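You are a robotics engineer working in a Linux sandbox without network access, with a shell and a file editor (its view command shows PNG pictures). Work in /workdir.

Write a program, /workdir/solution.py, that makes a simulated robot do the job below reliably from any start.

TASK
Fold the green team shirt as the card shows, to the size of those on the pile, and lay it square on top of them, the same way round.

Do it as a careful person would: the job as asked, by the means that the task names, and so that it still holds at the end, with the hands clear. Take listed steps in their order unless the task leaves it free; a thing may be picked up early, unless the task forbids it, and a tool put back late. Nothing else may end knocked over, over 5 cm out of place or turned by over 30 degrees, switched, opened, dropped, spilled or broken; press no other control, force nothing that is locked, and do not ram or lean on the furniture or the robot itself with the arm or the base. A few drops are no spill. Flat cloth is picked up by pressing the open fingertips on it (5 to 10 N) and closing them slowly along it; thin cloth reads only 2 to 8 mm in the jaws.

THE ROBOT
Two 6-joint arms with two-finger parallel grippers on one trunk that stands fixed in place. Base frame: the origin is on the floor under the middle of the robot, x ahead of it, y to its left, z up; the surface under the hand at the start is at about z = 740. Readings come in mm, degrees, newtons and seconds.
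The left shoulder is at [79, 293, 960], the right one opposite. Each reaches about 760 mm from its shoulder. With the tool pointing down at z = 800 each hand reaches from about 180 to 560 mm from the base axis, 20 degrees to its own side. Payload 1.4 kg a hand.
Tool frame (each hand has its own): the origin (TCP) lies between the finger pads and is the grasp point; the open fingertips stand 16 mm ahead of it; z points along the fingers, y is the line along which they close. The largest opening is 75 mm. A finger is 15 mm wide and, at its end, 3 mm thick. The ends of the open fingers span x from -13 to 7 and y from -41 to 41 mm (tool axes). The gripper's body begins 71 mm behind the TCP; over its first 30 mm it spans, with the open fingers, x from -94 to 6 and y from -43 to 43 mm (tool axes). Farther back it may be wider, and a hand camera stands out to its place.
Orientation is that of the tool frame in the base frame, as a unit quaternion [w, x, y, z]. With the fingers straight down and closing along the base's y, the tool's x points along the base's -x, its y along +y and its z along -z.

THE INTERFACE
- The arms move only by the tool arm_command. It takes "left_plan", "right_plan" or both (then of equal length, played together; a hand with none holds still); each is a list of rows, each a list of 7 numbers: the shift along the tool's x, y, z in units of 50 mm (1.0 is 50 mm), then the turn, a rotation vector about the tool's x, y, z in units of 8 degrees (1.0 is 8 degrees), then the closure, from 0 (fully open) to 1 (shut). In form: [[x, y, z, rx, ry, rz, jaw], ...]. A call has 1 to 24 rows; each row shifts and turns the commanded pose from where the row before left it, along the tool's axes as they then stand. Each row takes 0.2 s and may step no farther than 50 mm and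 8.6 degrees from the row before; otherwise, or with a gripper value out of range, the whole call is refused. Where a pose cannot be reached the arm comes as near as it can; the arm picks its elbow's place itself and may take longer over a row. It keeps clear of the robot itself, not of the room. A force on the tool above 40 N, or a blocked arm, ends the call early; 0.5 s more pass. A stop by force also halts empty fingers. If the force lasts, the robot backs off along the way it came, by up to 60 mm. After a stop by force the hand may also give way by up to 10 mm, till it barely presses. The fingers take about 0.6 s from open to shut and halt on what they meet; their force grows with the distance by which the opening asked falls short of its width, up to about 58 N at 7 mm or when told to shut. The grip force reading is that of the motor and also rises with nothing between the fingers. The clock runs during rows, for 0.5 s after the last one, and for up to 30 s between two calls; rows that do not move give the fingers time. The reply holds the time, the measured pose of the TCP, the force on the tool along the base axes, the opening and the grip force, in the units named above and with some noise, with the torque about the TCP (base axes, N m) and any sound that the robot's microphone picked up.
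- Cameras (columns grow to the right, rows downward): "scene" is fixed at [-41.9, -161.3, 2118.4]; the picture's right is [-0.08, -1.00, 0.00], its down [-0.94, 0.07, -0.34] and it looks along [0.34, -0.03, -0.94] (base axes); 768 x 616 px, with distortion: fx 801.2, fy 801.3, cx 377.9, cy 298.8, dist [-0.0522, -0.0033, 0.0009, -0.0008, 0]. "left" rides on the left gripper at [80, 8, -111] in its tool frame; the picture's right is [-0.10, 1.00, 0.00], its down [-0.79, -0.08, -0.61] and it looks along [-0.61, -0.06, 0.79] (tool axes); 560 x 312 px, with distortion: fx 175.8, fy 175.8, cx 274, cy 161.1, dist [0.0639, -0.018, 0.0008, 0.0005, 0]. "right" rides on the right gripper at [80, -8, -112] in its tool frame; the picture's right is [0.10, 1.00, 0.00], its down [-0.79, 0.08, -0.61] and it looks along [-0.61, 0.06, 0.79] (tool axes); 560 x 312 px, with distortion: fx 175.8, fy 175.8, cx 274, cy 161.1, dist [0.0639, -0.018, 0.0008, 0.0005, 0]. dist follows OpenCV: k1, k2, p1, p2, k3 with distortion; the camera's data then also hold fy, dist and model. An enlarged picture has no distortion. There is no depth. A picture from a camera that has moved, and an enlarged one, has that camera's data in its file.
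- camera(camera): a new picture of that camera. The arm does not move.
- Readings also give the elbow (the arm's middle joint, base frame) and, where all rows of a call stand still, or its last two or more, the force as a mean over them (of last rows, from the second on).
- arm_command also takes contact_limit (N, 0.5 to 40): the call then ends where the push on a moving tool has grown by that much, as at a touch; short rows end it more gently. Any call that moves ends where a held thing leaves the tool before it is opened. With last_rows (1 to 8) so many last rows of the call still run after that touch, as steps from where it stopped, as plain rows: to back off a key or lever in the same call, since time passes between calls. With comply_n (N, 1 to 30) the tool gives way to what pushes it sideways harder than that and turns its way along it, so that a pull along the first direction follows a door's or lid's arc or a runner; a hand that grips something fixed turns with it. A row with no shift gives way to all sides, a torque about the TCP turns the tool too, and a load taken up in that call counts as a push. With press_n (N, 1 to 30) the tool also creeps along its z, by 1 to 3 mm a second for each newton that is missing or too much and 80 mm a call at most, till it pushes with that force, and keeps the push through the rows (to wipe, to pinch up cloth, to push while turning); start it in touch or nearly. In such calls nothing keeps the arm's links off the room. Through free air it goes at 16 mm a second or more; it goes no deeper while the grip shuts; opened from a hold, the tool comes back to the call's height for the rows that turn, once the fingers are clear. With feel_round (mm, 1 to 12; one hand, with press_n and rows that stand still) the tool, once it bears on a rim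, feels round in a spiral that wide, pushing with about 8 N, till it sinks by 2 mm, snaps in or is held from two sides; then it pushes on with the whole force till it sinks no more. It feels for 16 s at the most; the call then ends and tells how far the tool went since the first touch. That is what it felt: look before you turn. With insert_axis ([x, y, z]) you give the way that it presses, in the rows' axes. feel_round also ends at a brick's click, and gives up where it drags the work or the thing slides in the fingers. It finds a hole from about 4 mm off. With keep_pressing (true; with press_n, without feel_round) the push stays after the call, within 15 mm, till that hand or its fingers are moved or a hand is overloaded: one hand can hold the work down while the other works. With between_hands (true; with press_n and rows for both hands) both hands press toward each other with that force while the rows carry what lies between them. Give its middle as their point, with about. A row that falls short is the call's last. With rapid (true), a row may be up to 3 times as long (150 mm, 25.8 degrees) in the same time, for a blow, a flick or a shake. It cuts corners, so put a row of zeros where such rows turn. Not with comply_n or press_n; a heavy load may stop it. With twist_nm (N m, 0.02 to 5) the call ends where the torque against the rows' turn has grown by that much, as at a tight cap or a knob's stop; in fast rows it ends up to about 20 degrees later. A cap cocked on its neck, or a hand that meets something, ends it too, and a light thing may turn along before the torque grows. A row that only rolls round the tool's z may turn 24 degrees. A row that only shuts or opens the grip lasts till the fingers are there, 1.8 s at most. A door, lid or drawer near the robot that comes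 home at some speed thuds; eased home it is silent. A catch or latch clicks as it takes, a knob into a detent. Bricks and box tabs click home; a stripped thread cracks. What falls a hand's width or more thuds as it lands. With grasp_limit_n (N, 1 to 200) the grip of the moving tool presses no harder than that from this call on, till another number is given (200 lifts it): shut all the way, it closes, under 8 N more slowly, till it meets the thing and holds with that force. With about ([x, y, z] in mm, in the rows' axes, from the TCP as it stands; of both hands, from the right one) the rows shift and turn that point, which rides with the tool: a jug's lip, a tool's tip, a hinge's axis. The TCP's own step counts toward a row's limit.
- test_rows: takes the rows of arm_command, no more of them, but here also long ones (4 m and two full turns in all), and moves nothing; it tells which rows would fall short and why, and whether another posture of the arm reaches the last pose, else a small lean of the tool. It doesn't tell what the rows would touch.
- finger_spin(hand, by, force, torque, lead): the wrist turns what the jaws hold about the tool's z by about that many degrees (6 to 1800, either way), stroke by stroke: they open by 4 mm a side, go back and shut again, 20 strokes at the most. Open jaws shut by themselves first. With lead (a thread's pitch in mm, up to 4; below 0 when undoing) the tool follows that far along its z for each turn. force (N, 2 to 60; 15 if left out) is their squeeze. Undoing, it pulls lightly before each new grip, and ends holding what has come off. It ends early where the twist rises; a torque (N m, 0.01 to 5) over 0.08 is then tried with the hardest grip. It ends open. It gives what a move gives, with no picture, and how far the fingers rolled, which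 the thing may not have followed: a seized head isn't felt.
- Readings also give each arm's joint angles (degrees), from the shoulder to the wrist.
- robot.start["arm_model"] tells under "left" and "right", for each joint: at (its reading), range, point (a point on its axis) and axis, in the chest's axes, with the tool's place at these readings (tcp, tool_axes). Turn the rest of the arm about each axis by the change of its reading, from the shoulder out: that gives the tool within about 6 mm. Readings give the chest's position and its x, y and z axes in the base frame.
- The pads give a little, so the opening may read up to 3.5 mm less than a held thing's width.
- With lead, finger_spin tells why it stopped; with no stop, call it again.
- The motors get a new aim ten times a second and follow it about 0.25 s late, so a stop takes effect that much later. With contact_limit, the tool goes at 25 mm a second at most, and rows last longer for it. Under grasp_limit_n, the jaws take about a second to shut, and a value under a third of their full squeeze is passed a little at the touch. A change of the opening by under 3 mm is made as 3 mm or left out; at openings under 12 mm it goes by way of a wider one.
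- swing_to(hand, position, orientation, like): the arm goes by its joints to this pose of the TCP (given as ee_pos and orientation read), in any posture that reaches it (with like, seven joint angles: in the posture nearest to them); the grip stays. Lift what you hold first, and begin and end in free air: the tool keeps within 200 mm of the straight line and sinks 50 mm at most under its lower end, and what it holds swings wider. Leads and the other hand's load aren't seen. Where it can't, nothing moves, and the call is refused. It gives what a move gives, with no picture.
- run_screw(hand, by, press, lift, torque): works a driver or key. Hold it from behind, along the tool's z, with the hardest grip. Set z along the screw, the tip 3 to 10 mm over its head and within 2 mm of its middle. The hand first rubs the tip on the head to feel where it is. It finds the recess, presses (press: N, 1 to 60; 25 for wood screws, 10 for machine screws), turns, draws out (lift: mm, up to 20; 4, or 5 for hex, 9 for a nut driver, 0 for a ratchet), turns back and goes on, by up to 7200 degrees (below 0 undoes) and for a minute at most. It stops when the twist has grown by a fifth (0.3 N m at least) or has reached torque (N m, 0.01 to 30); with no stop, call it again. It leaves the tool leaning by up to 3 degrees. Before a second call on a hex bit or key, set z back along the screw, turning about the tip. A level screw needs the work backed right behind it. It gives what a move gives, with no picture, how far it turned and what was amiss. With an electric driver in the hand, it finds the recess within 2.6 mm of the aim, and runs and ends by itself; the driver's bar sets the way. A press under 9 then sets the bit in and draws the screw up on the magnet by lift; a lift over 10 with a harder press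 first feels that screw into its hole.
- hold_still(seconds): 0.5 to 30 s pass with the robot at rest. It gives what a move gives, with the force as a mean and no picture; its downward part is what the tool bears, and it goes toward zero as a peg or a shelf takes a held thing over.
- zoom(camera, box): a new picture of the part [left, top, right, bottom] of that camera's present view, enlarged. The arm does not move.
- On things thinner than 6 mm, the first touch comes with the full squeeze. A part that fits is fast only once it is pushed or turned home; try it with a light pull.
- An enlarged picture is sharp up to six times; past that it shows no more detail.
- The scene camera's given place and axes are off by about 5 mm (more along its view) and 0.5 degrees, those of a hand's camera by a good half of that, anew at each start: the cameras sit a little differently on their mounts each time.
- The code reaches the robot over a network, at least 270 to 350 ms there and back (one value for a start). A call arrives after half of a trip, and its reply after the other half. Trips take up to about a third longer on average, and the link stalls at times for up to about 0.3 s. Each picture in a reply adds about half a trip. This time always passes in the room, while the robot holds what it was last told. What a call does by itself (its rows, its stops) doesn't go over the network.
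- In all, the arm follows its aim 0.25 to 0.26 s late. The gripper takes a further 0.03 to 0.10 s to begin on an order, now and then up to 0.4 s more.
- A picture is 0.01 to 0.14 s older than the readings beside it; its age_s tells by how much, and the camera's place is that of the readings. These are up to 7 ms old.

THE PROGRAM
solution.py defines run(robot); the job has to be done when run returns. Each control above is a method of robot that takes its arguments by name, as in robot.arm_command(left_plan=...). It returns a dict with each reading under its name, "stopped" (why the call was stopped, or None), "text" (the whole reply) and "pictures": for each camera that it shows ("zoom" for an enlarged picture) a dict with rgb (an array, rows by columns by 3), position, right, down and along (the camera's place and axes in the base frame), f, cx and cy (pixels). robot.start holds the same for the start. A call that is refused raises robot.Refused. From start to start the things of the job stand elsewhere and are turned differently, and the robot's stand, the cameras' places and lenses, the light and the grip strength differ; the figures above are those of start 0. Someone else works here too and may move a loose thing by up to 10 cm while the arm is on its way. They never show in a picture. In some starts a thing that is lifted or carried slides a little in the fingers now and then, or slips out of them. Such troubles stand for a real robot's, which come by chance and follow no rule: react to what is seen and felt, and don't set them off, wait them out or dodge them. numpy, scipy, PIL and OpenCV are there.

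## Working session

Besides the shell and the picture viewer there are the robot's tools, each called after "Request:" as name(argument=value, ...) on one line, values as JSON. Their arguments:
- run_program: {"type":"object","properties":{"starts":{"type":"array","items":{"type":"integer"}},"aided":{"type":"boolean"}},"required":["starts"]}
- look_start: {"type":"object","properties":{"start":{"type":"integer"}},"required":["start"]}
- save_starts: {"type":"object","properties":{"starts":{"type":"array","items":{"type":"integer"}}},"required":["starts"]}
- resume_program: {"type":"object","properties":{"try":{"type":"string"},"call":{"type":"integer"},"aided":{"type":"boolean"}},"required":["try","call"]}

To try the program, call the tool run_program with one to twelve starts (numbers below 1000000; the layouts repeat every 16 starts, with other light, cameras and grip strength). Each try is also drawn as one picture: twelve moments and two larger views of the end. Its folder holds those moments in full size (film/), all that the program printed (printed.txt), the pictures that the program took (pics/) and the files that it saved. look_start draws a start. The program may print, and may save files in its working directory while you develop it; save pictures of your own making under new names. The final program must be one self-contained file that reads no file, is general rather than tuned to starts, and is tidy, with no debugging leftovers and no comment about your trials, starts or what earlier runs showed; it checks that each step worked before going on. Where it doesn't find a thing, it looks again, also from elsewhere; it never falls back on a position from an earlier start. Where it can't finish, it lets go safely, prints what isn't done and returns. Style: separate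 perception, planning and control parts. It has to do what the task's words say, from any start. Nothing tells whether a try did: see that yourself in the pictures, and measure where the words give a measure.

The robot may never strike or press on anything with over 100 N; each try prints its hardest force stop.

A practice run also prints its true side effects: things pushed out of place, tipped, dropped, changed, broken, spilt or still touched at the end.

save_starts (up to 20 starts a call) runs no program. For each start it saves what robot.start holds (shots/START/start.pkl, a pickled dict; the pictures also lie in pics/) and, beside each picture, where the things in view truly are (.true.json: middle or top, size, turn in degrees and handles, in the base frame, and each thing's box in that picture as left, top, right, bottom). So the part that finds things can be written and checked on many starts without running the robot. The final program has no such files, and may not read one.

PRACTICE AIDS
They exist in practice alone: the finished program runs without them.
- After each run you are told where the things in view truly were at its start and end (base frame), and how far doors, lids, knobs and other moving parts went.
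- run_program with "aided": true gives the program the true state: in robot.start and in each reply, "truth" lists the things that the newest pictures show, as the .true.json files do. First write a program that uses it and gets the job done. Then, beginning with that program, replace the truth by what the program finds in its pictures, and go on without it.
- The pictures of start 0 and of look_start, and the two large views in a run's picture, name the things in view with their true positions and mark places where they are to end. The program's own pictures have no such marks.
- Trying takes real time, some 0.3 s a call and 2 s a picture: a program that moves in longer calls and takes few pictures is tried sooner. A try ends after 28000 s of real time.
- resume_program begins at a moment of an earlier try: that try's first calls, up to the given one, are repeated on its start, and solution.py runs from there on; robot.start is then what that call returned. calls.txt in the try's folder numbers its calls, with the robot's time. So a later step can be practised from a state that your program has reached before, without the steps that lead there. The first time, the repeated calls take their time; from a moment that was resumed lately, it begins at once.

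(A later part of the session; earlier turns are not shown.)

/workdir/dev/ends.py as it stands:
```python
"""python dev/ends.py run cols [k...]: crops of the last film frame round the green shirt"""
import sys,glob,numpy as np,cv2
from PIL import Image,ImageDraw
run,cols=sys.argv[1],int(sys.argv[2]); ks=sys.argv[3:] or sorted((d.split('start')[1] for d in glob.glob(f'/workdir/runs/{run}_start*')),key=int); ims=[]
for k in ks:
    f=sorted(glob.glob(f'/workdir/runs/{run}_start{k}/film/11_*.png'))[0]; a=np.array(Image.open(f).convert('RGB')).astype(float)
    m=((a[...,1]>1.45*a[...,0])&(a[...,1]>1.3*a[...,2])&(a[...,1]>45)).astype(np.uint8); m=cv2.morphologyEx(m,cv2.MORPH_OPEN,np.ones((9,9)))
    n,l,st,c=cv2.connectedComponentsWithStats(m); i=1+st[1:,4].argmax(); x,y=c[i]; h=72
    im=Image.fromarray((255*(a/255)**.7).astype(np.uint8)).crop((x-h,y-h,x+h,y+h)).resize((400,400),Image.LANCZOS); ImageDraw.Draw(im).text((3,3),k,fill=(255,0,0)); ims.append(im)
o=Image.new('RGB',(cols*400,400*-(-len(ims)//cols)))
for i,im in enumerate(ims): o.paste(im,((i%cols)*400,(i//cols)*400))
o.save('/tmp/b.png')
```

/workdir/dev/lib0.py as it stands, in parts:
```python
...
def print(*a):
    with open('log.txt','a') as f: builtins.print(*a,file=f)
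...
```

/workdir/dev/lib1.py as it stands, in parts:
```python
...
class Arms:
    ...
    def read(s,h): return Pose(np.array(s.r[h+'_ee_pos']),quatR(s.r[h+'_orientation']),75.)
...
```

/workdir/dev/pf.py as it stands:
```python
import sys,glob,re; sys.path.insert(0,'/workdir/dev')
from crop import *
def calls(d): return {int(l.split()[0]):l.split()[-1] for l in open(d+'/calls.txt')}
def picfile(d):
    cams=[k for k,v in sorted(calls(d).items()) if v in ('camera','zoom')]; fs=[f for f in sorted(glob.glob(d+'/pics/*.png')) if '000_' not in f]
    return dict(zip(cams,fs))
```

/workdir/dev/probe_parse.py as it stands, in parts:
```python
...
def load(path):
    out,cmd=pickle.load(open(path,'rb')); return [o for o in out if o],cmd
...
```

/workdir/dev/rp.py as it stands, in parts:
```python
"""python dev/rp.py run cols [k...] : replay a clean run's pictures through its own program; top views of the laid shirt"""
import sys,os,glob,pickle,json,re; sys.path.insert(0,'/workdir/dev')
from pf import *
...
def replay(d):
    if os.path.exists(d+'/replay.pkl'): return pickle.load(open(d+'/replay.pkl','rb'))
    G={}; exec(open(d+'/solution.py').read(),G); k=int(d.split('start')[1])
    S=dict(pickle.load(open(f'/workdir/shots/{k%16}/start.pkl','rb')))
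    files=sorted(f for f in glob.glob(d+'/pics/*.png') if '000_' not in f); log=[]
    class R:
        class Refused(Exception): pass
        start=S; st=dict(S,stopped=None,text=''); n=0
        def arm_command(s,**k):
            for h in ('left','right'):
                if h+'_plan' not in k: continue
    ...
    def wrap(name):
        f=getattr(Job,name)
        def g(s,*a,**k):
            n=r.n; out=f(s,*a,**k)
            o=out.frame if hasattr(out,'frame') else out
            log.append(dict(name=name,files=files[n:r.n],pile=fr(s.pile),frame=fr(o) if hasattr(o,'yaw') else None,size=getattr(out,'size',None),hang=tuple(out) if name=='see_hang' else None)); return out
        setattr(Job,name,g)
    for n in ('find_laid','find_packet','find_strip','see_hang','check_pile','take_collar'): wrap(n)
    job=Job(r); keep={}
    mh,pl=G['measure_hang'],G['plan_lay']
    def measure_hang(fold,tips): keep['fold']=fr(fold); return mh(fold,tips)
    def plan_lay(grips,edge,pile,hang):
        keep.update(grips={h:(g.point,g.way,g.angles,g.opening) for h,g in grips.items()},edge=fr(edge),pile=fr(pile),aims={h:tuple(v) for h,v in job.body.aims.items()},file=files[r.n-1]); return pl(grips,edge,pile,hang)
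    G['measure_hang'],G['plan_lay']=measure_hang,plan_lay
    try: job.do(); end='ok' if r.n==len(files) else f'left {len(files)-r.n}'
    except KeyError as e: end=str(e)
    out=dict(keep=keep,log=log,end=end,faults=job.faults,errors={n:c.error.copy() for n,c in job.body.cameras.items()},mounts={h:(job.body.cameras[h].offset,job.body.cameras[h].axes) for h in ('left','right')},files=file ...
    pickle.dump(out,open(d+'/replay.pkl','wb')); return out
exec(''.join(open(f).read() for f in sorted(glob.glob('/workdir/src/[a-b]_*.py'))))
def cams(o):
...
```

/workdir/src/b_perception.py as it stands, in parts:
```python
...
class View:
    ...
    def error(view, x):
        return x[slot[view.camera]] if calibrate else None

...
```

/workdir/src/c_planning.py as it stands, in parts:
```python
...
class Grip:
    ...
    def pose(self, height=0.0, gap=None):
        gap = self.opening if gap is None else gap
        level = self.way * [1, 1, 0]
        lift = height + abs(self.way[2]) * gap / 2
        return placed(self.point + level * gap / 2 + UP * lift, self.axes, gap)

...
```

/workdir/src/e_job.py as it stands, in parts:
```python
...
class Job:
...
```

Request:
run_program(starts=[428,429,430,431,432,433,434,435,436,437,438,442])

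```text
start 428: the program ran to its end; ended at 291 s after 155 calls; force stops 0; side effects: none; picture: runs/038_start428/film.png
truly, at the start (base frame, mm): green team shirt middle [532.0, 19.0, 742.0], its own corners (two of the hem, then the upper outer ends) [[275.0, -167.0, 742.0], [270.0, 197.0, 743.0], [655.0, 296.0, 743.0], [663.0, -253.0, 743.0]], the middle of its top edge [756.0, 23.0, 742.0], 100% lying open; folded team shirt middle [331.0, -337.0, 792.0], turned -92.0 degrees; folded team shirt middle [333.0, -344.0, 771.0], turned -91.0 degrees; folded team shirt middle [338.0, -340.0, 750.0], turned -93.0 degrees
truly, at the end (base frame, mm): green team shirt middle [329.0, -327.0, 814.0], its own corners (two of the hem, then the upper outer ends) [[444.0, -299.0, 812.0], [436.0, -357.0, 815.0], [356.0, -306.0, 813.0], [344.0, -356.0, 812.0]], the middle of its top edge [433.0, -321.0, 811.0], 27% lying open; folded team shirt middle [333.0, -331.0, 792.0], turned -90.0 degrees; folded team shirt middle [337.0, -337.0, 771.0], turned -89.0 degrees; folded team shirt middle [341.0, -333.0, 750.0], turned -92.0 degrees
The shirt lies folded on the pile.

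start 429: the program ran to its end; ended at 294 s after 155 calls; force stops 0; side effects: none; picture: runs/038_start429/film.png
truly, at the start (base frame, mm): green team shirt middle [489.0, 52.0, 742.0], its own corners (two of the hem, then the upper outer ends) [[249.0, -156.0, 742.0], [212.0, 207.0, 743.0], [587.0, 338.0, 743.0], [643.0, -208.0, 743.0]], the middle of its top edge [712.0, 75.0, 742.0], 100% lying open; folded team shirt middle [319.0, -358.0, 792.0], turned -103.0 degrees; folded team shirt middle [320.0, -373.0, 771.0], turned -102.0 degrees; folded team shirt middle [327.0, -366.0, 750.0], turned -105.0 degrees
truly, at the end (base frame, mm): green team shirt middle [308.0, -351.0, 814.0], its own corners (two of the hem, then the upper outer ends) [[410.0, -350.0, 813.0], [407.0, -408.0, 812.0], [341.0, -335.0, 814.0], [307.0, -364.0, 807.0]], the middle of its top edge [422.0, -381.0, 808.0], 28% lying open; folded team shirt middle [320.0, -354.0, 792.0], turned -102.0 degrees; folded team shirt middle [321.0, -370.0, 771.0], turned -100.0 degrees; folded team shirt middle [327.0, -364.0, 750.0], turned -103.0 degrees
The shirt lies folded on the pile.

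start 430: the program ran to its end; ended at 314 s after 159 calls; force stops 1, the hardest at 40 N; side effects: none; picture: runs/038_start430/film.png
truly, at the start (base frame, mm): green team shirt middle [530.0, 167.0, 742.0], its own corners (two of the hem, then the upper outer ends) [[302.0, -53.0, 742.0], [245.0, 307.0, 743.0], [613.0, 458.0, 743.0], [698.0, -84.0, 743.0]], the middle of its top edge [751.0, 202.0, 742.0], 100% lying open; folded team shirt middle [439.0, -268.0, 792.0], turned -96.0 degrees; folded team shirt middle [441.0, -279.0, 771.0], turned -95.0 degrees; folded team shirt middle [447.0, -275.0, 750.0], turned -97.0 degrees
truly, at the end (base frame, mm): green team shirt middle [425.0, -262.0, 813.0], its own corners (two of the hem, then the upper outer ends) [[527.0, -249.0, 811.0], [539.0, -305.0, 812.0], [447.0, -240.0, 818.0], [400.0, -233.0, 807.0]], the middle of its top edge [529.0, -275.0, 812.0], 28% lying open; folded team shirt middle [431.0, -264.0, 792.0], turned -95.0 degrees; folded team shirt middle [433.0, -274.0, 771.0], turned -94.0 degrees; folded team shirt middle [439.0, -270.0, 750.0], turned -97.0 degrees
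Letting go: stopped in row 5 (left hand): the force on the tool passed its limit at 40 N (the readings are from after the stop); the commanded pose is now the measured one
The shirt lies folded on the pile.

start 431: the program ran to its end; ended at 312 s after 160 calls; force stops 0; side effects: none; picture: runs/038_start431/film.png
truly, at the start (base frame, mm): green team shirt middle [461.0, 25.0, 742.0], its own corners (two of the hem, then the upper outer ends) [[203.0, -160.0, 742.0], [199.0, 205.0, 743.0], [585.0, 301.0, 743.0], [591.0, -248.0, 743.0]], the middle of its top edge [685.0, 27.0, 742.0], 100% lying open; folded team shirt middle [361.0, -452.0, 792.0], turned -79.0 degrees; folded team shirt middle [367.0, -453.0, 771.0], turned -78.0 degrees; folded team shirt middle [372.0, -446.0, 750.0], turned -81.0 degrees
truly, at the end (base frame, mm): green team shirt middle [342.0, -443.0, 812.0], its own corners (two of the hem, then the upper outer ends) [[447.0, -372.0, 812.0], [468.0, -444.0, 816.0], [363.0, -397.0, 816.0], [359.0, -469.0, 807.0]], the middle of its top edge [443.0, -428.0, 808.0], 29% lying open; folded team shirt middle [356.0, -439.0, 792.0], turned -76.0 degrees; folded team shirt middle [363.0, -440.0, 771.0], turned -75.0 degrees; folded team shirt middle [367.0, -433.0, 750.0], turned -78.0 degrees
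The shirt lies folded on the pile.

start 432: the program ran to its end; ended at 282 s after 150 calls; force stops 0; side effects: none; picture: runs/038_start432/film.png
truly, at the start (base frame, mm): green team shirt middle [499.0, 65.0, 742.0], its own corners (two of the hem, then the upper outer ends) [[241.0, -119.0, 742.0], [238.0, 246.0, 743.0], [624.0, 340.0, 743.0], [628.0, -208.0, 743.0]], the middle of its top edge [723.0, 67.0, 742.0], 100% lying open; folded team shirt middle [334.0, -324.0, 792.0], turned -103.0 degrees; folded team shirt middle [335.0, -340.0, 771.0], turned -102.0 degrees; folded team shirt middle [342.0, -333.0, 750.0], turned -104.0 degrees
truly, at the end (base frame, mm): green team shirt middle [340.0, -322.0, 813.0], its own corners (two of the hem, then the upper outer ends) [[454.0, -325.0, 820.0], [444.0, -379.0, 812.0], [377.0, -294.0, 817.0], [366.0, -343.0, 809.0]], the middle of its top edge [445.0, -347.0, 818.0], 27% lying open; folded team shirt middle [337.0, -324.0, 792.0], turned -101.0 degrees; folded team shirt middle [338.0, -340.0, 771.0], turned -100.0 degrees; folded team shirt middle [344.0, -335.0, 750.0], turned -103.0 degrees
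The shirt lies folded on the pile.

start 433: the program ran to its end; ended at 296 s after 151 calls; force stops 0; side effects: none; picture: runs/038_start433/film.png
truly, at the start (base frame, mm): green team shirt middle [518.0, 131.0, 742.0], its own corners (two of the hem, then the upper outer ends) [[255.0, -47.0, 742.0], [261.0, 318.0, 743.0], [649.0, 403.0, 743.0], [640.0, -146.0, 743.0]], the middle of its top edge [742.0, 127.0, 742.0], 100% lying open; folded team shirt middle [454.0, -311.0, 792.0], turned -87.0 degrees; folded team shirt middle [461.0, -314.0, 771.0], turned -86.0 degrees; folded team shirt middle [465.0, -310.0, 750.0], turned -88.0 degrees
truly, at the end (base frame, mm): green team shirt middle [440.0, -298.0, 812.0], its own corners (two of the hem, then the upper outer ends) [[548.0, -257.0, 812.0], [556.0, -326.0, 813.0], [453.0, -261.0, 814.0], [459.0, -332.0, 807.0]], the middle of its top edge [555.0, -289.0, 810.0], 28% lying open; folded team shirt middle [447.0, -301.0, 792.0], turned -86.0 degrees; folded team shirt middle [454.0, -303.0, 771.0], turned -84.0 degrees; folded team shirt middle [459.0, -299.0, 750.0], turned -87.0 degrees
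The shirt lies folded on the pile.

start 434: the program ran to its end; ended at 308 s after 160 calls; force stops 0; side effects: none; picture: runs/038_start434/film.png
truly, at the start (base frame, mm): green team shirt middle [453.0, -38.0, 742.0], its own corners (two of the hem, then the upper outer ends) [[177.0, -195.0, 742.0], [212.0, 169.0, 743.0], [606.0, 223.0, 743.0], [553.0, -323.0, 743.0]], the middle of its top edge [676.0, -59.0, 742.0], 100% lying open; folded team shirt middle [411.0, -517.0, 792.0], turned -69.0 degrees; folded team shirt middle [417.0, -522.0, 771.0], turned -68.0 degrees; folded team shirt middle [420.0, -512.0, 750.0], turned -70.0 degrees
truly, at the end (base frame, mm): green team shirt middle [402.0, -509.0, 813.0], its own corners (two of the hem, then the upper outer ends) [[502.0, -455.0, 812.0], [522.0, -499.0, 815.0], [415.0, -481.0, 814.0], [422.0, -536.0, 812.0]], the middle of its top edge [502.0, -462.0, 814.0], 28% lying open
The shirt lies folded on the pile.

start 435: the program ran to its end; ended at 298 s after 153 calls; force stops 0; side effects: none; picture: runs/038_start435/film.png
truly, at the start (base frame, mm): green team shirt middle [498.0, 71.0, 742.0], its own corners (two of the hem, then the upper outer ends) [[249.0, -127.0, 742.0], [228.0, 238.0, 743.0], [609.0, 352.0, 743.0], [641.0, -196.0, 743.0]], the middle of its top edge [722.0, 83.0, 742.0], 100% lying open; folded team shirt middle [461.0, -420.0, 792.0], turned -102.0 degrees; folded team shirt middle [462.0, -435.0, 771.0], turned -101.0 degrees; folded team shirt middle [468.0, -429.0, 750.0], turned -104.0 degrees
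truly, at the end (base frame, mm): green team shirt middle [455.0, -396.0, 812.0], its own corners (two of the hem, then the upper outer ends) [[565.0, -394.0, 811.0], [560.0, -455.0, 812.0], [481.0, -379.0, 813.0], [463.0, -430.0, 811.0]], the middle of its top edge [568.0, -416.0, 810.0], 28% lying open; folded team shirt middle [461.0, -405.0, 792.0], turned -101.0 degrees; folded team shirt middle [462.0, -421.0, 771.0], turned -100.0 degrees; folded team shirt middle [468.0, -416.0, 750.0], turned -102.0 degrees
The shirt lies folded on the pile.

start 436: the program ran to its end; ended at 305 s after 160 calls; force stops 0; side effects: none; picture: runs/038_start436/film.png
truly, at the start (base frame, mm): green team shirt middle [478.0, 63.0, 742.0], its own corners (two of the hem, then the upper outer ends) [[261.0, -169.0, 742.0], [186.0, 188.0, 743.0], [545.0, 358.0, 743.0], [659.0, -180.0, 743.0]], the middle of its top edge [697.0, 109.0, 742.0], 100% lying open; folded team shirt middle [355.0, -439.0, 792.0], turned -119.0 degrees; folded team shirt middle [354.0, -442.0, 771.0], turned -118.0 degrees; folded team shirt middle [362.0, -440.0, 750.0], turned -121.0 degrees
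truly, at the end (base frame, mm): green team shirt middle [352.0, -421.0, 812.0], its own corners (two of the hem, then the upper outer ends) [[474.0, -450.0, 810.0], [436.0, -498.0, 811.0], [384.0, -414.0, 812.0], [361.0, -464.0, 811.0]], the middle of its top edge [456.0, -470.0, 809.0], 29% lying open; folded team shirt middle [352.0, -425.0, 792.0], turned -117.0 degrees; folded team shirt middle [351.0, -430.0, 771.0], turned -116.0 degrees; folded team shirt middle [359.0, -426.0, 750.0], turned -118.0 degrees
The shirt lies folded on the pile.

start 437: the program ran to its end; ended at 300 s after 154 calls; force stops 0; side effects: none; picture: runs/038_start437/film.png
truly, at the start (base frame, mm): green team shirt middle [455.0, 145.0, 742.0], its own corners (two of the hem, then the upper outer ends) [[210.0, -57.0, 742.0], [182.0, 307.0, 743.0], [560.0, 428.0, 743.0], [603.0, -119.0, 743.0]], the middle of its top edge [678.0, 162.0, 742.0], 100% lying open; folded team shirt middle [323.0, -308.0, 792.0], turned -100.0 degrees; folded team shirt middle [324.0, -322.0, 771.0], turned -99.0 degrees; folded team shirt middle [331.0, -318.0, 750.0], turned -102.0 degrees
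truly, at the end (base frame, mm): green team shirt middle [303.0, -304.0, 813.0], its own corners (two of the hem, then the upper outer ends) [[411.0, -300.0, 816.0], [414.0, -364.0, 821.0], [324.0, -268.0, 815.0], [301.0, -322.0, 809.0]], the middle of its top edge [405.0, -330.0, 824.0], 28% lying open; folded team shirt middle [327.0, -302.0, 792.0], turned -99.0 degrees; folded team shirt middle [328.0, -316.0, 771.0], turned -98.0 degrees; folded team shirt middle [335.0, -313.0, 750.0], turned -101.0 degrees
The shirt lies folded on the pile.

start 438: the program ran to its end; ended at 317 s after 160 calls; force stops 0; side effects: none; picture: runs/038_start438/film.png
truly, at the start (base frame, mm): green team shirt middle [483.0, 32.0, 742.0], its own corners (two of the hem, then the upper outer ends) [[206.0, -124.0, 742.0], [243.0, 239.0, 743.0], [636.0, 293.0, 743.0], [582.0, -253.0, 742.0]], the middle of its top edge [706.0, 10.0, 742.0], 100% lying open; folded team shirt middle [406.0, -473.0, 792.0], turned -91.0 degrees; folded team shirt middle [409.0, -480.0, 771.0], turned -90.0 degrees; folded team shirt middle [414.0, -476.0, 750.0], turned -93.0 degrees
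truly, at the end (base frame, mm): green team shirt middle [409.0, -463.0, 813.0], its own corners (two of the hem, then the upper outer ends) [[516.0, -445.0, 811.0], [527.0, -505.0, 814.0], [437.0, -430.0, 815.0], [426.0, -484.0, 808.0]], the middle of its top edge [525.0, -476.0, 810.0], 28% lying open
The shirt lies folded on the pile.

start 442: the program ran to its end; ended at 318 s after 156 calls; force stops 0; side effects: none; picture: runs/038_start442/film.png
truly, at the start (base frame, mm): green team shirt middle [519.0, 63.0, 742.0], its own corners (two of the hem, then the upper outer ends) [[314.0, -179.0, 742.0], [221.0, 173.0, 743.0], [571.0, 361.0, 743.0], [712.0, -170.0, 743.0]], the middle of its top edge [735.0, 121.0, 742.0], 100% lying open; folded team shirt middle [361.0, -353.0, 792.0], turned -88.0 degrees; folded team shirt middle [368.0, -358.0, 771.0], turned -87.0 degrees; folded team shirt middle [370.0, -354.0, 750.0], turned -90.0 degrees
truly, at the end (base frame, mm): green team shirt middle [353.0, -355.0, 813.0], its own corners (two of the hem, then the upper outer ends) [[462.0, -301.0, 821.0], [457.0, -395.0, 813.0], [396.0, -325.0, 812.0], [363.0, -378.0, 807.0]], the middle of its top edge [466.0, -350.0, 812.0], 28% lying open; folded team shirt middle [361.0, -352.0, 792.0], turned -88.0 degrees; folded team shirt middle [367.0, -357.0, 771.0], turned -87.0 degrees; folded team shirt middle [370.0, -353.0, 750.0], turned -89.0 degrees
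The shirt lies folded on the pile.
```

```bash
cd /workdir; OMP_NUM_THREADS=1 python dev/rp.py 038 4; python dev/ends.py 038 4
```

```text
428 ok [] packet [[234.0, 219.0], [242.0, 224.0], [242.0, 228.0]] hang [[-3.0, -6.0, 0.0]] print [1. 3.] -5 z 25
429 ok [] packet [[236.0, 232.0], [242.0, 233.0], [243.0, 232.0]] hang [[-6.0, -2.0, -1.0]] print [ 1. -5.] -1 z 24
430 ok [] packet [[237.0, 230.0], [242.0, 229.0], [242.0, 230.0]] hang [[0.0, -0.0, -2.0]] print [-1. -5.] 9 z 25
431 ok [] packet [[231.0, 213.0], [234.0, 212.0], [234.0, 212.0]] hang [[-18.0, -1.0, -1.0]] print [-16.  -4.] 3 z 26
432 ok [] packet [[233.0, 216.0], [238.0, 215.0], [238.0, 215.0]] hang [[1.0, -2.0, 3.0]] print [10.  3.] 3 z 28
433 ok [] packet [[240.0, 218.0], [244.0, 218.0], [245.0, 218.0]] hang [[1.0, -3.0, 3.0]] print [3. 9.] 2 z 25
434 ok [] packet [[232.0, 211.0], [241.0, 217.0], [242.0, 216.0]] hang [[-25.0, -8.0, 3.0]] print [-5.  8.] -3 z 23
435 ok [] packet [[236.0, 223.0], [239.0, 224.0], [240.0, 224.0]] hang [[-4.0, -1.0, 4.0]] print [1. 8.] -2 z 23
436 ok [] packet [[236.0, 222.0], [244.0, 223.0], [244.0, 222.0]] hang [[1.0, 1.0, -2.0]] print [4. 5.] 0 z 23
437 ok [] packet [[233.0, 211.0], [244.0, 213.0], [244.0, 213.0]] hang [[-5.0, 7.0, -8.0]] print [-22.  -8.] 4 z 21
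438 ok [] packet [[237.0, 219.0], [239.0, 223.0], [241.0, 221.0]] hang [[0.0, -1.0, -4.0]] print [11. -5.] -3 z 25
442 ok [] packet [[242.0, 224.0], [251.0, 224.0], [253.0, 224.0]] hang [[7.0, -5.0, 0.0]] print [8. 2.] 1 z 22
```

View /tmp/a.png

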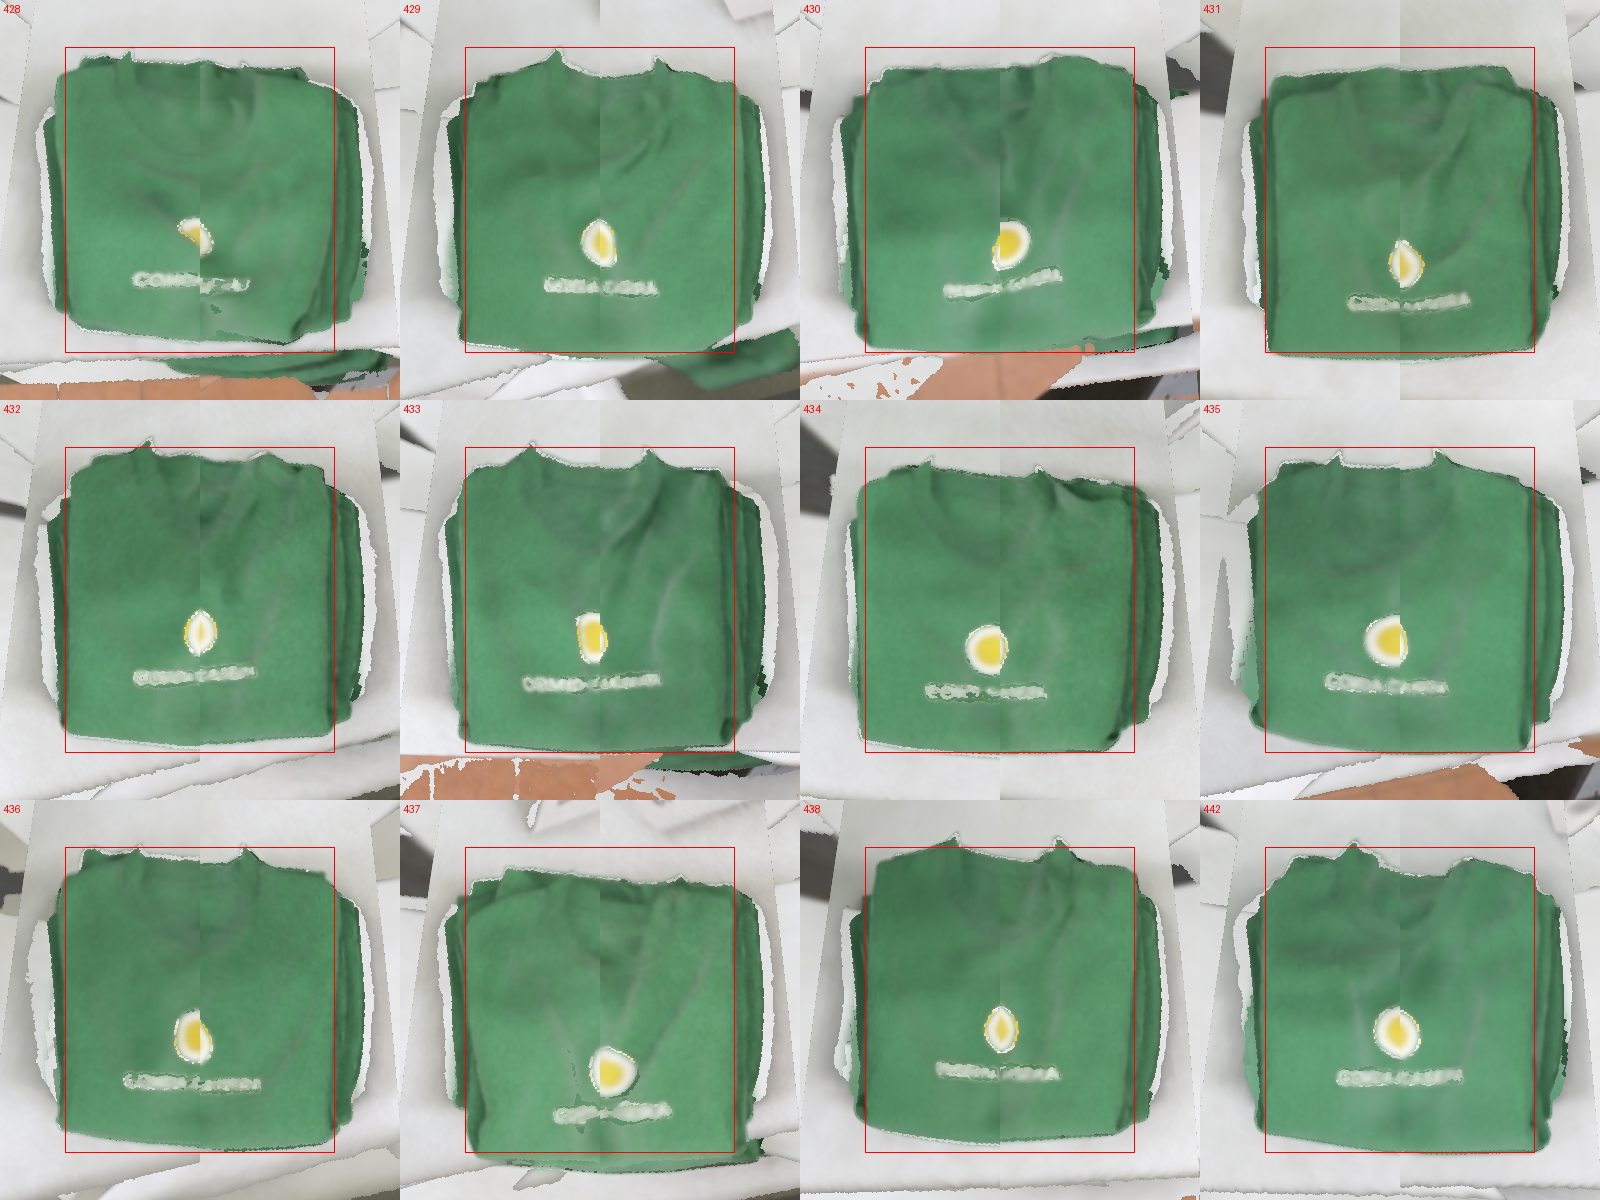

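View /tmp/b.png

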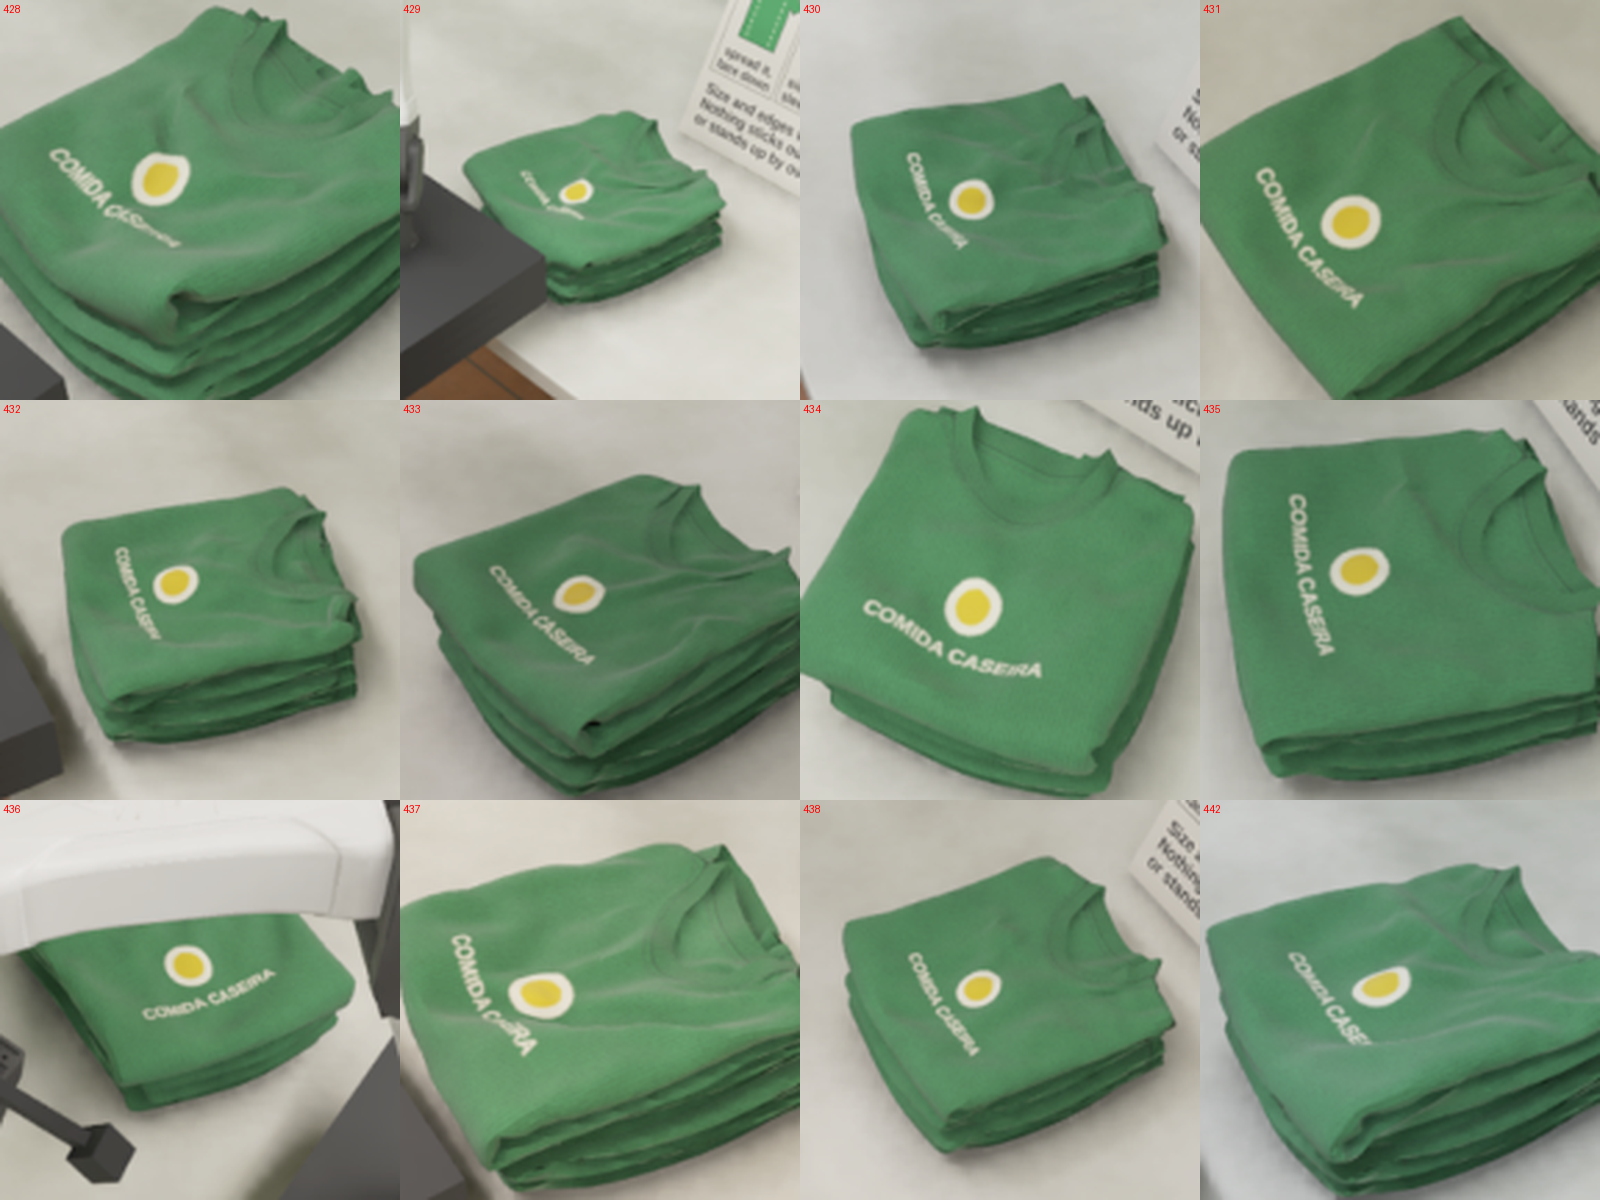

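```bash
cd /workdir; awk '{printf "%s:%s%s ",$1,$2,($4=="camera"?"c":($4=="test_rows"?"t":""))}' runs/038_start430/calls.txt; echo; echo; awk '{printf "%s:%s%s ",$1,$2,($4=="camera"?"c":($4=="test_rows"?"t":""))}' runs/038_start433/calls.txt
```

```text
1:1.8 2:2.2c 3:2.7c 4:5.0 5:5.4c 6:5.8c 7:9.9 8:10.2c 9:10.7c 10:12.7 11:13.1c 12:13.5c 13:16.1 14:16.5c 15:16.9c 16:19.8 17:20.1c 18:20.6c 19:22.6 20:22.9c 21:23.4c 22:25.9 23:26.2c 24:26.7c 25:28.7 26:29.0c 27:29.6c 28:30.1c 29:35.4 30:35.8c 31:36.3c 32:36.8c 33:41.0 34:43.5 35:47.1 36:52.0 37:56.2 38:56.5c 39:57.1c 40:57.5c 41:59.6 42:62.0 43:65.7 44:70.5 45:72.6 46:72.9c 47:73.4c 48:73.9c 49:76.1 50:76.5c 51:77.0c 52:77.5c 53:82.0 54:85.7 55:89.3 56:92.8 57:96.2 58:100.7 59:101.0c 60:101.5c 61:102.0c 62:106.8 63:110.3 64:112.1 65:113.3 66:115.2 67:116.8 68:118.9 69:120.9 70:125.4 71:125.8c 72:126.3c 73:126.8c 74:129.3 75:132.4 76:136.1 77:139.5 78:143.1 79:146.8 80:147.1c 81:147.6c 82:148.1c 83:150.2 84:150.5c 85:151.1c 86:151.6c 87:155.1 88:155.5c 89:155.9c 90:156.5t 91:158.6 92:162.3 93:165.5 94:165.8c 95:166.4c 96:166.9c 97:170.7 98:173.9 99:176.2 100:176.6c 101:177.1c 102:177.6c 103:182.7 104:187.1 105:191.4 106:193.6 107:198.1 108:198.4c 109:198.9c 110:199.4c 111:202.6 112:202.9c 113:203.4c 114:204.0c 115:209.0 116:213.5 117:215.0 118:217.2 119:221.8 120:222.2c 121:222.7c 122:223.2c 123:226.0 124:226.3c 125:226.8c 126:227.3c 127:227.9t 128:230.8 129:234.4 130:236.7 131:237.0c 132:237.5c 133:242.7 134:243.0c 135:243.5c 136:244.0c 137:248.6 138:252.8 139:256.9 140:262.4 141:266.7 142:269.6 143:273.4 144:275.7 145:278.4 146:282.6 147:288.3 148:288.6c 149:289.1c 150:289.6c 151:294.6 152:299.0 153:300.4 154:302.7 155:307.8 156:308.1c 157:308.6c 158:309.1c 159:313.4 

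1:1.7 2:2.1c 3:2.6c 4:4.8 5:5.2c 6:5.7c 7:9.8 8:10.1c 9:10.7c 10:12.7 11:13.1c 12:13.6c 13:16.2 14:16.6c 15:17.1c 16:19.9 17:20.2c 18:20.8c 19:22.9 20:23.2c 21:23.7c 22:26.4 23:26.8c 24:27.3c 25:29.4 26:29.7c 27:30.2c 28:30.8c 29:35.9 30:36.3c 31:36.8c 32:37.4c 33:40.9 34:43.3 35:47.0 36:51.9 37:55.4 38:55.7c 39:56.3c 40:56.8c 41:60.3 42:63.5 43:67.2 44:72.1 45:75.4 46:75.8c 47:76.3c 48:77.0c 49:79.0 50:79.4c 51:79.9c 52:80.4c 53:84.6 54:87.6 55:91.3 56:94.8 57:98.2 58:101.9 59:102.3c 60:102.8c 61:103.3c 62:106.0 63:108.5 64:112.2 65:115.6 66:119.1 67:121.8 68:122.1c 69:122.7c 70:123.2c 71:125.5 72:125.8c 73:126.3c 74:126.9c 75:129.9 76:130.3c 77:130.8c 78:131.4t 79:133.5 80:137.2 81:140.5 82:140.8c 83:141.4c 84:141.9c 85:145.6 86:148.9 87:150.9 88:151.3c 89:151.8c 90:152.3c 91:156.9 92:161.5 93:165.7 94:168.1 95:172.6 96:172.9c 97:173.4c 98:173.9c 99:177.3 100:180.3 101:180.7c 102:181.2c 103:184.2 104:184.7c 105:188.7 106:193.5 107:195.0 108:197.2 109:202.3 110:202.6c 111:203.2c 112:203.7c 113:206.4 114:206.7c 115:207.2c 116:207.8c 117:208.5t 118:211.5 119:215.1 120:217.4 121:217.8c 122:218.3c 123:223.4 124:223.8c 125:224.3c 126:224.8c 127:229.5 128:233.6 129:237.7 130:243.3 131:247.6 132:250.4 133:254.3 134:256.7 135:259.4 136:263.7 137:269.5 138:269.8c 139:270.4c 140:270.9c 141:276.4 142:281.3 143:282.8 144:285.2 145:286.3 146:288.4 147:288.8c 148:289.3c 149:292.3 150:292.7c 151:295.4 
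```

View /workdir/runs/038_start430/film.png

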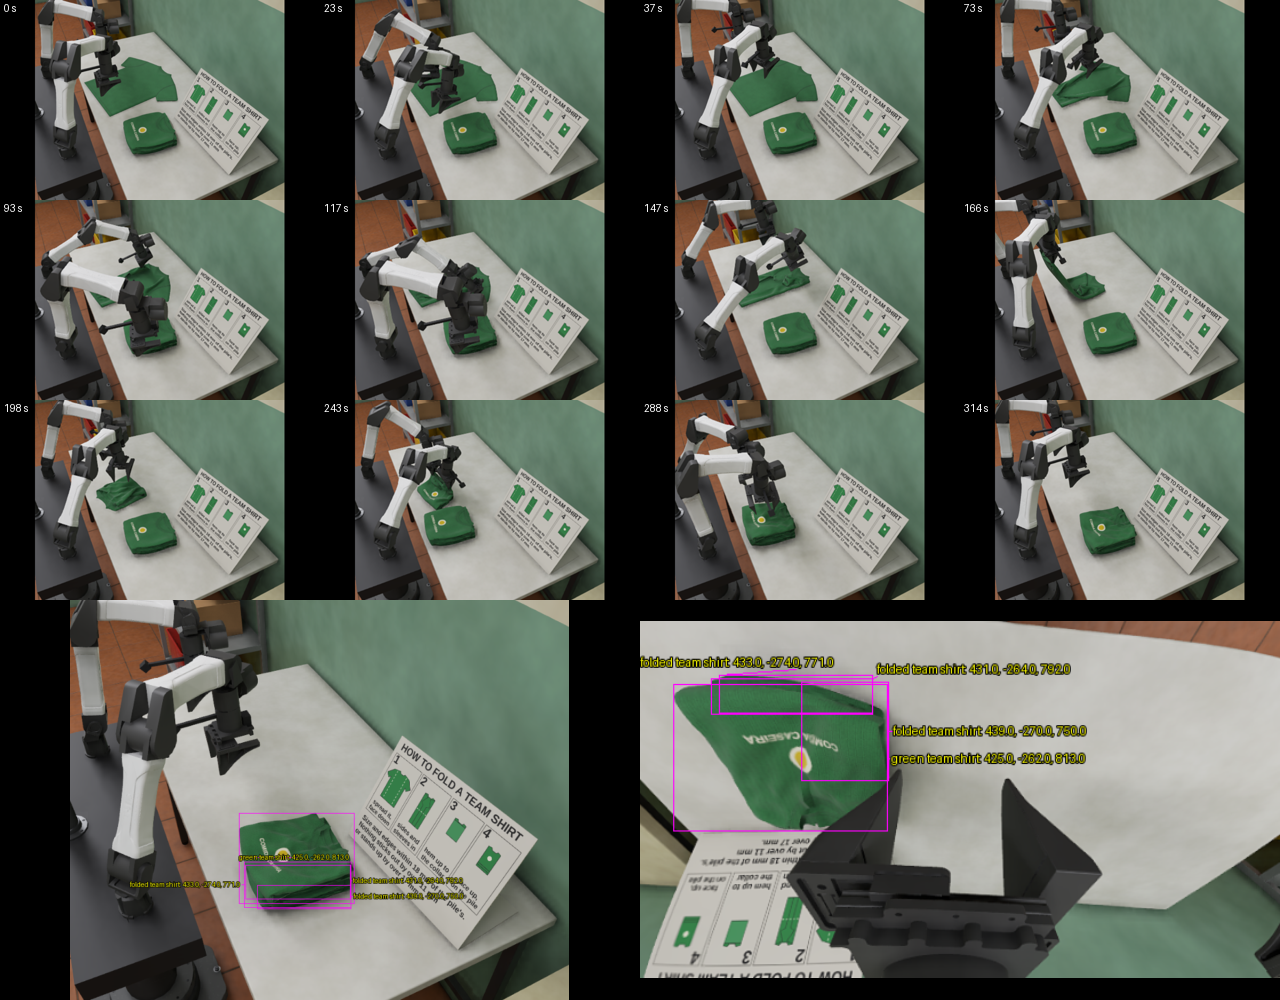

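```bash
cd /workdir; cat > /tmp/t.py <<'E'
import sys; sys.path.insert(0,'/workdir/dev')
src=open('/workdir/dev/rp.py').read().split("exec(''.join")[0]
src=src.replace("    if os.path.exists(d+'/replay.pkl'): return pickle.load(open(d+'/replay.pkl','rb'))\n","").replace("pickle.dump(out,open(d+'/replay.pkl','wb')); ","")
src=src.replace("    job=Job(r); keep={}\n","""    job=Job(r); keep={}; fl=G['Body'].flip; bp=G['best_plan']; last=[]; out=[d[-3:]]
    def best_plan(planner,arms,shirt,side,*det):
        last[:]=[planner.__name__[5:],side,[round(planner(arms[h],shirt,side,*det).room) for h in ('left','right')]]; return bp(planner,arms,shirt,side,*det)
    def flip(s,p):
        a=p.grip.arm; q=p.grip.pose(); sl=G['inverse'](a.hand,q.position-a.error[6:9],q.axes)[1]
        if last[0]=='sleeve' or (a.hand=='left')!=(last[1]>0): out.append(f"{last} {a.hand} grip {p.grip.angles.round()} slack {sl:.0f}")
        fl(s,p)
    G['best_plan']=best_plan; G['Body'].flip=flip
    def stop(s,*a): print(*out,sep=' | '); raise KeyError
    Job.fold_hem=stop
""")
exec(src)
Pool(2).map(replay,sorted(glob.glob('/workdir/runs/038_start*'))+['/workdir/runs/029_start4%02d'%k for k in (1,7,9)])
E
OMP_NUM_THREADS=1 python /tmp/t.py
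```

```text
428 | ['sleeve', 1, [9, -8]] left grip [44. 16. -2.] slack 42 | ['sleeve', -1, [-5, 14]] right grip [-34.  16.   2.] slack 45
429 | ['sleeve', 1, [11, -26]] left grip [43.  8. -2.] slack 48 | ['sleeve', -1, [9, 9]] right grip [-30.  24.   2.] slack 36
434 | ['sleeve', 1, [9, 8]] left grip [36. 24. -2.] slack 42 | ['sleeve', -1, [-17, 9]] right grip [-42.   8.   2.] slack 36
435 | ['sleeve', 1, [9, -29]] left grip [39.  8. -2.] slack 35 | ['sleeve', -1, [8, 12]] right grip [-31.  16.   2.] slack 38
438 | ['sleeve', 1, [9, -30]] left grip [30. 16. -2.] slack 35 | ['sleeve', -1, [9, 9]] right grip [-42.   8.   2.] slack 42
442 | ['corner', -1, [5, 4]] left grip [-3. 24.  2.] slack 19 | ['sleeve', 1, [13, -24]] left grip [53.  8. -2.] slack 81 | ['sleeve', -1, [8, 10]] right grip [-19.  32.   2.] slack 27
409 | ['sleeve', 1, [10, -111]] left grip [27. 32. -2.] slack 46 | ['sleeve', -1, [18, -11]] left grip [-44.  40.   2.] slack 42
430 | ['sleeve', 1, [8, -79]] left grip [43.  8. -2.] slack 37 | ['sleeve', -1, [10, -2]] left grip [-26.  48.   2.] slack 40 | ['sleeve', -1, [15, 9]] right grip [-26.  40.  -2.] slack 27
431 | ['corner', -1, [5, 3]] left grip [ 17. -12.   2.] slack 15 | ['sleeve', 1, [9, -1]] left grip [39.  8. -2.] slack 41 | ['sleeve', -1, [8, 11]] right grip [-33.   8.   2.] slack 51
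432 | ['sleeve', 1, [12, -27]] left grip [39.  8. -2.] slack 55 | ['sleeve', -1, [9, 10]] right grip [-35.   8.   2.] slack 25
433 | ['corner', -1, [10, 4]] left grip [-1. -6.  2.] slack 73 | ['sleeve', 1, [10, -65]] left grip [37. 16. -2.] slack 43 | ['sleeve', -1, [8, 8]] right grip [-30.  16.   2.] slack 22
436 | ['sleeve', 1, [11, -23]] left grip [48.  8. -2.] slack 83 | ['sleeve', -1, [8, 12]] right grip [-24.  32.   2.] slack 38
437 | ['corner', -1, [20, 2]] left grip [ 4. -6.  2.] slack 70 | ['sleeve', 1, [8, -70]] left grip [43.  8. -2.] slack 38 | ['sleeve', -1, [14, 8]] right grip [-31.  32.   2.] slack 28
401 | ['sleeve', 1, [7, -83]] left grip [34. 16. -2.] slack 39 | ['sleeve', -1, [8, 10]] right grip [-33.  24.   2.] slack 35
407 | ['sleeve', 1, [8, -108]] left grip [27. 24. -2.] slack 45 | ['sleeve', -1, [12, -5]] left grip [-43.  32.   2.] slack 31
```

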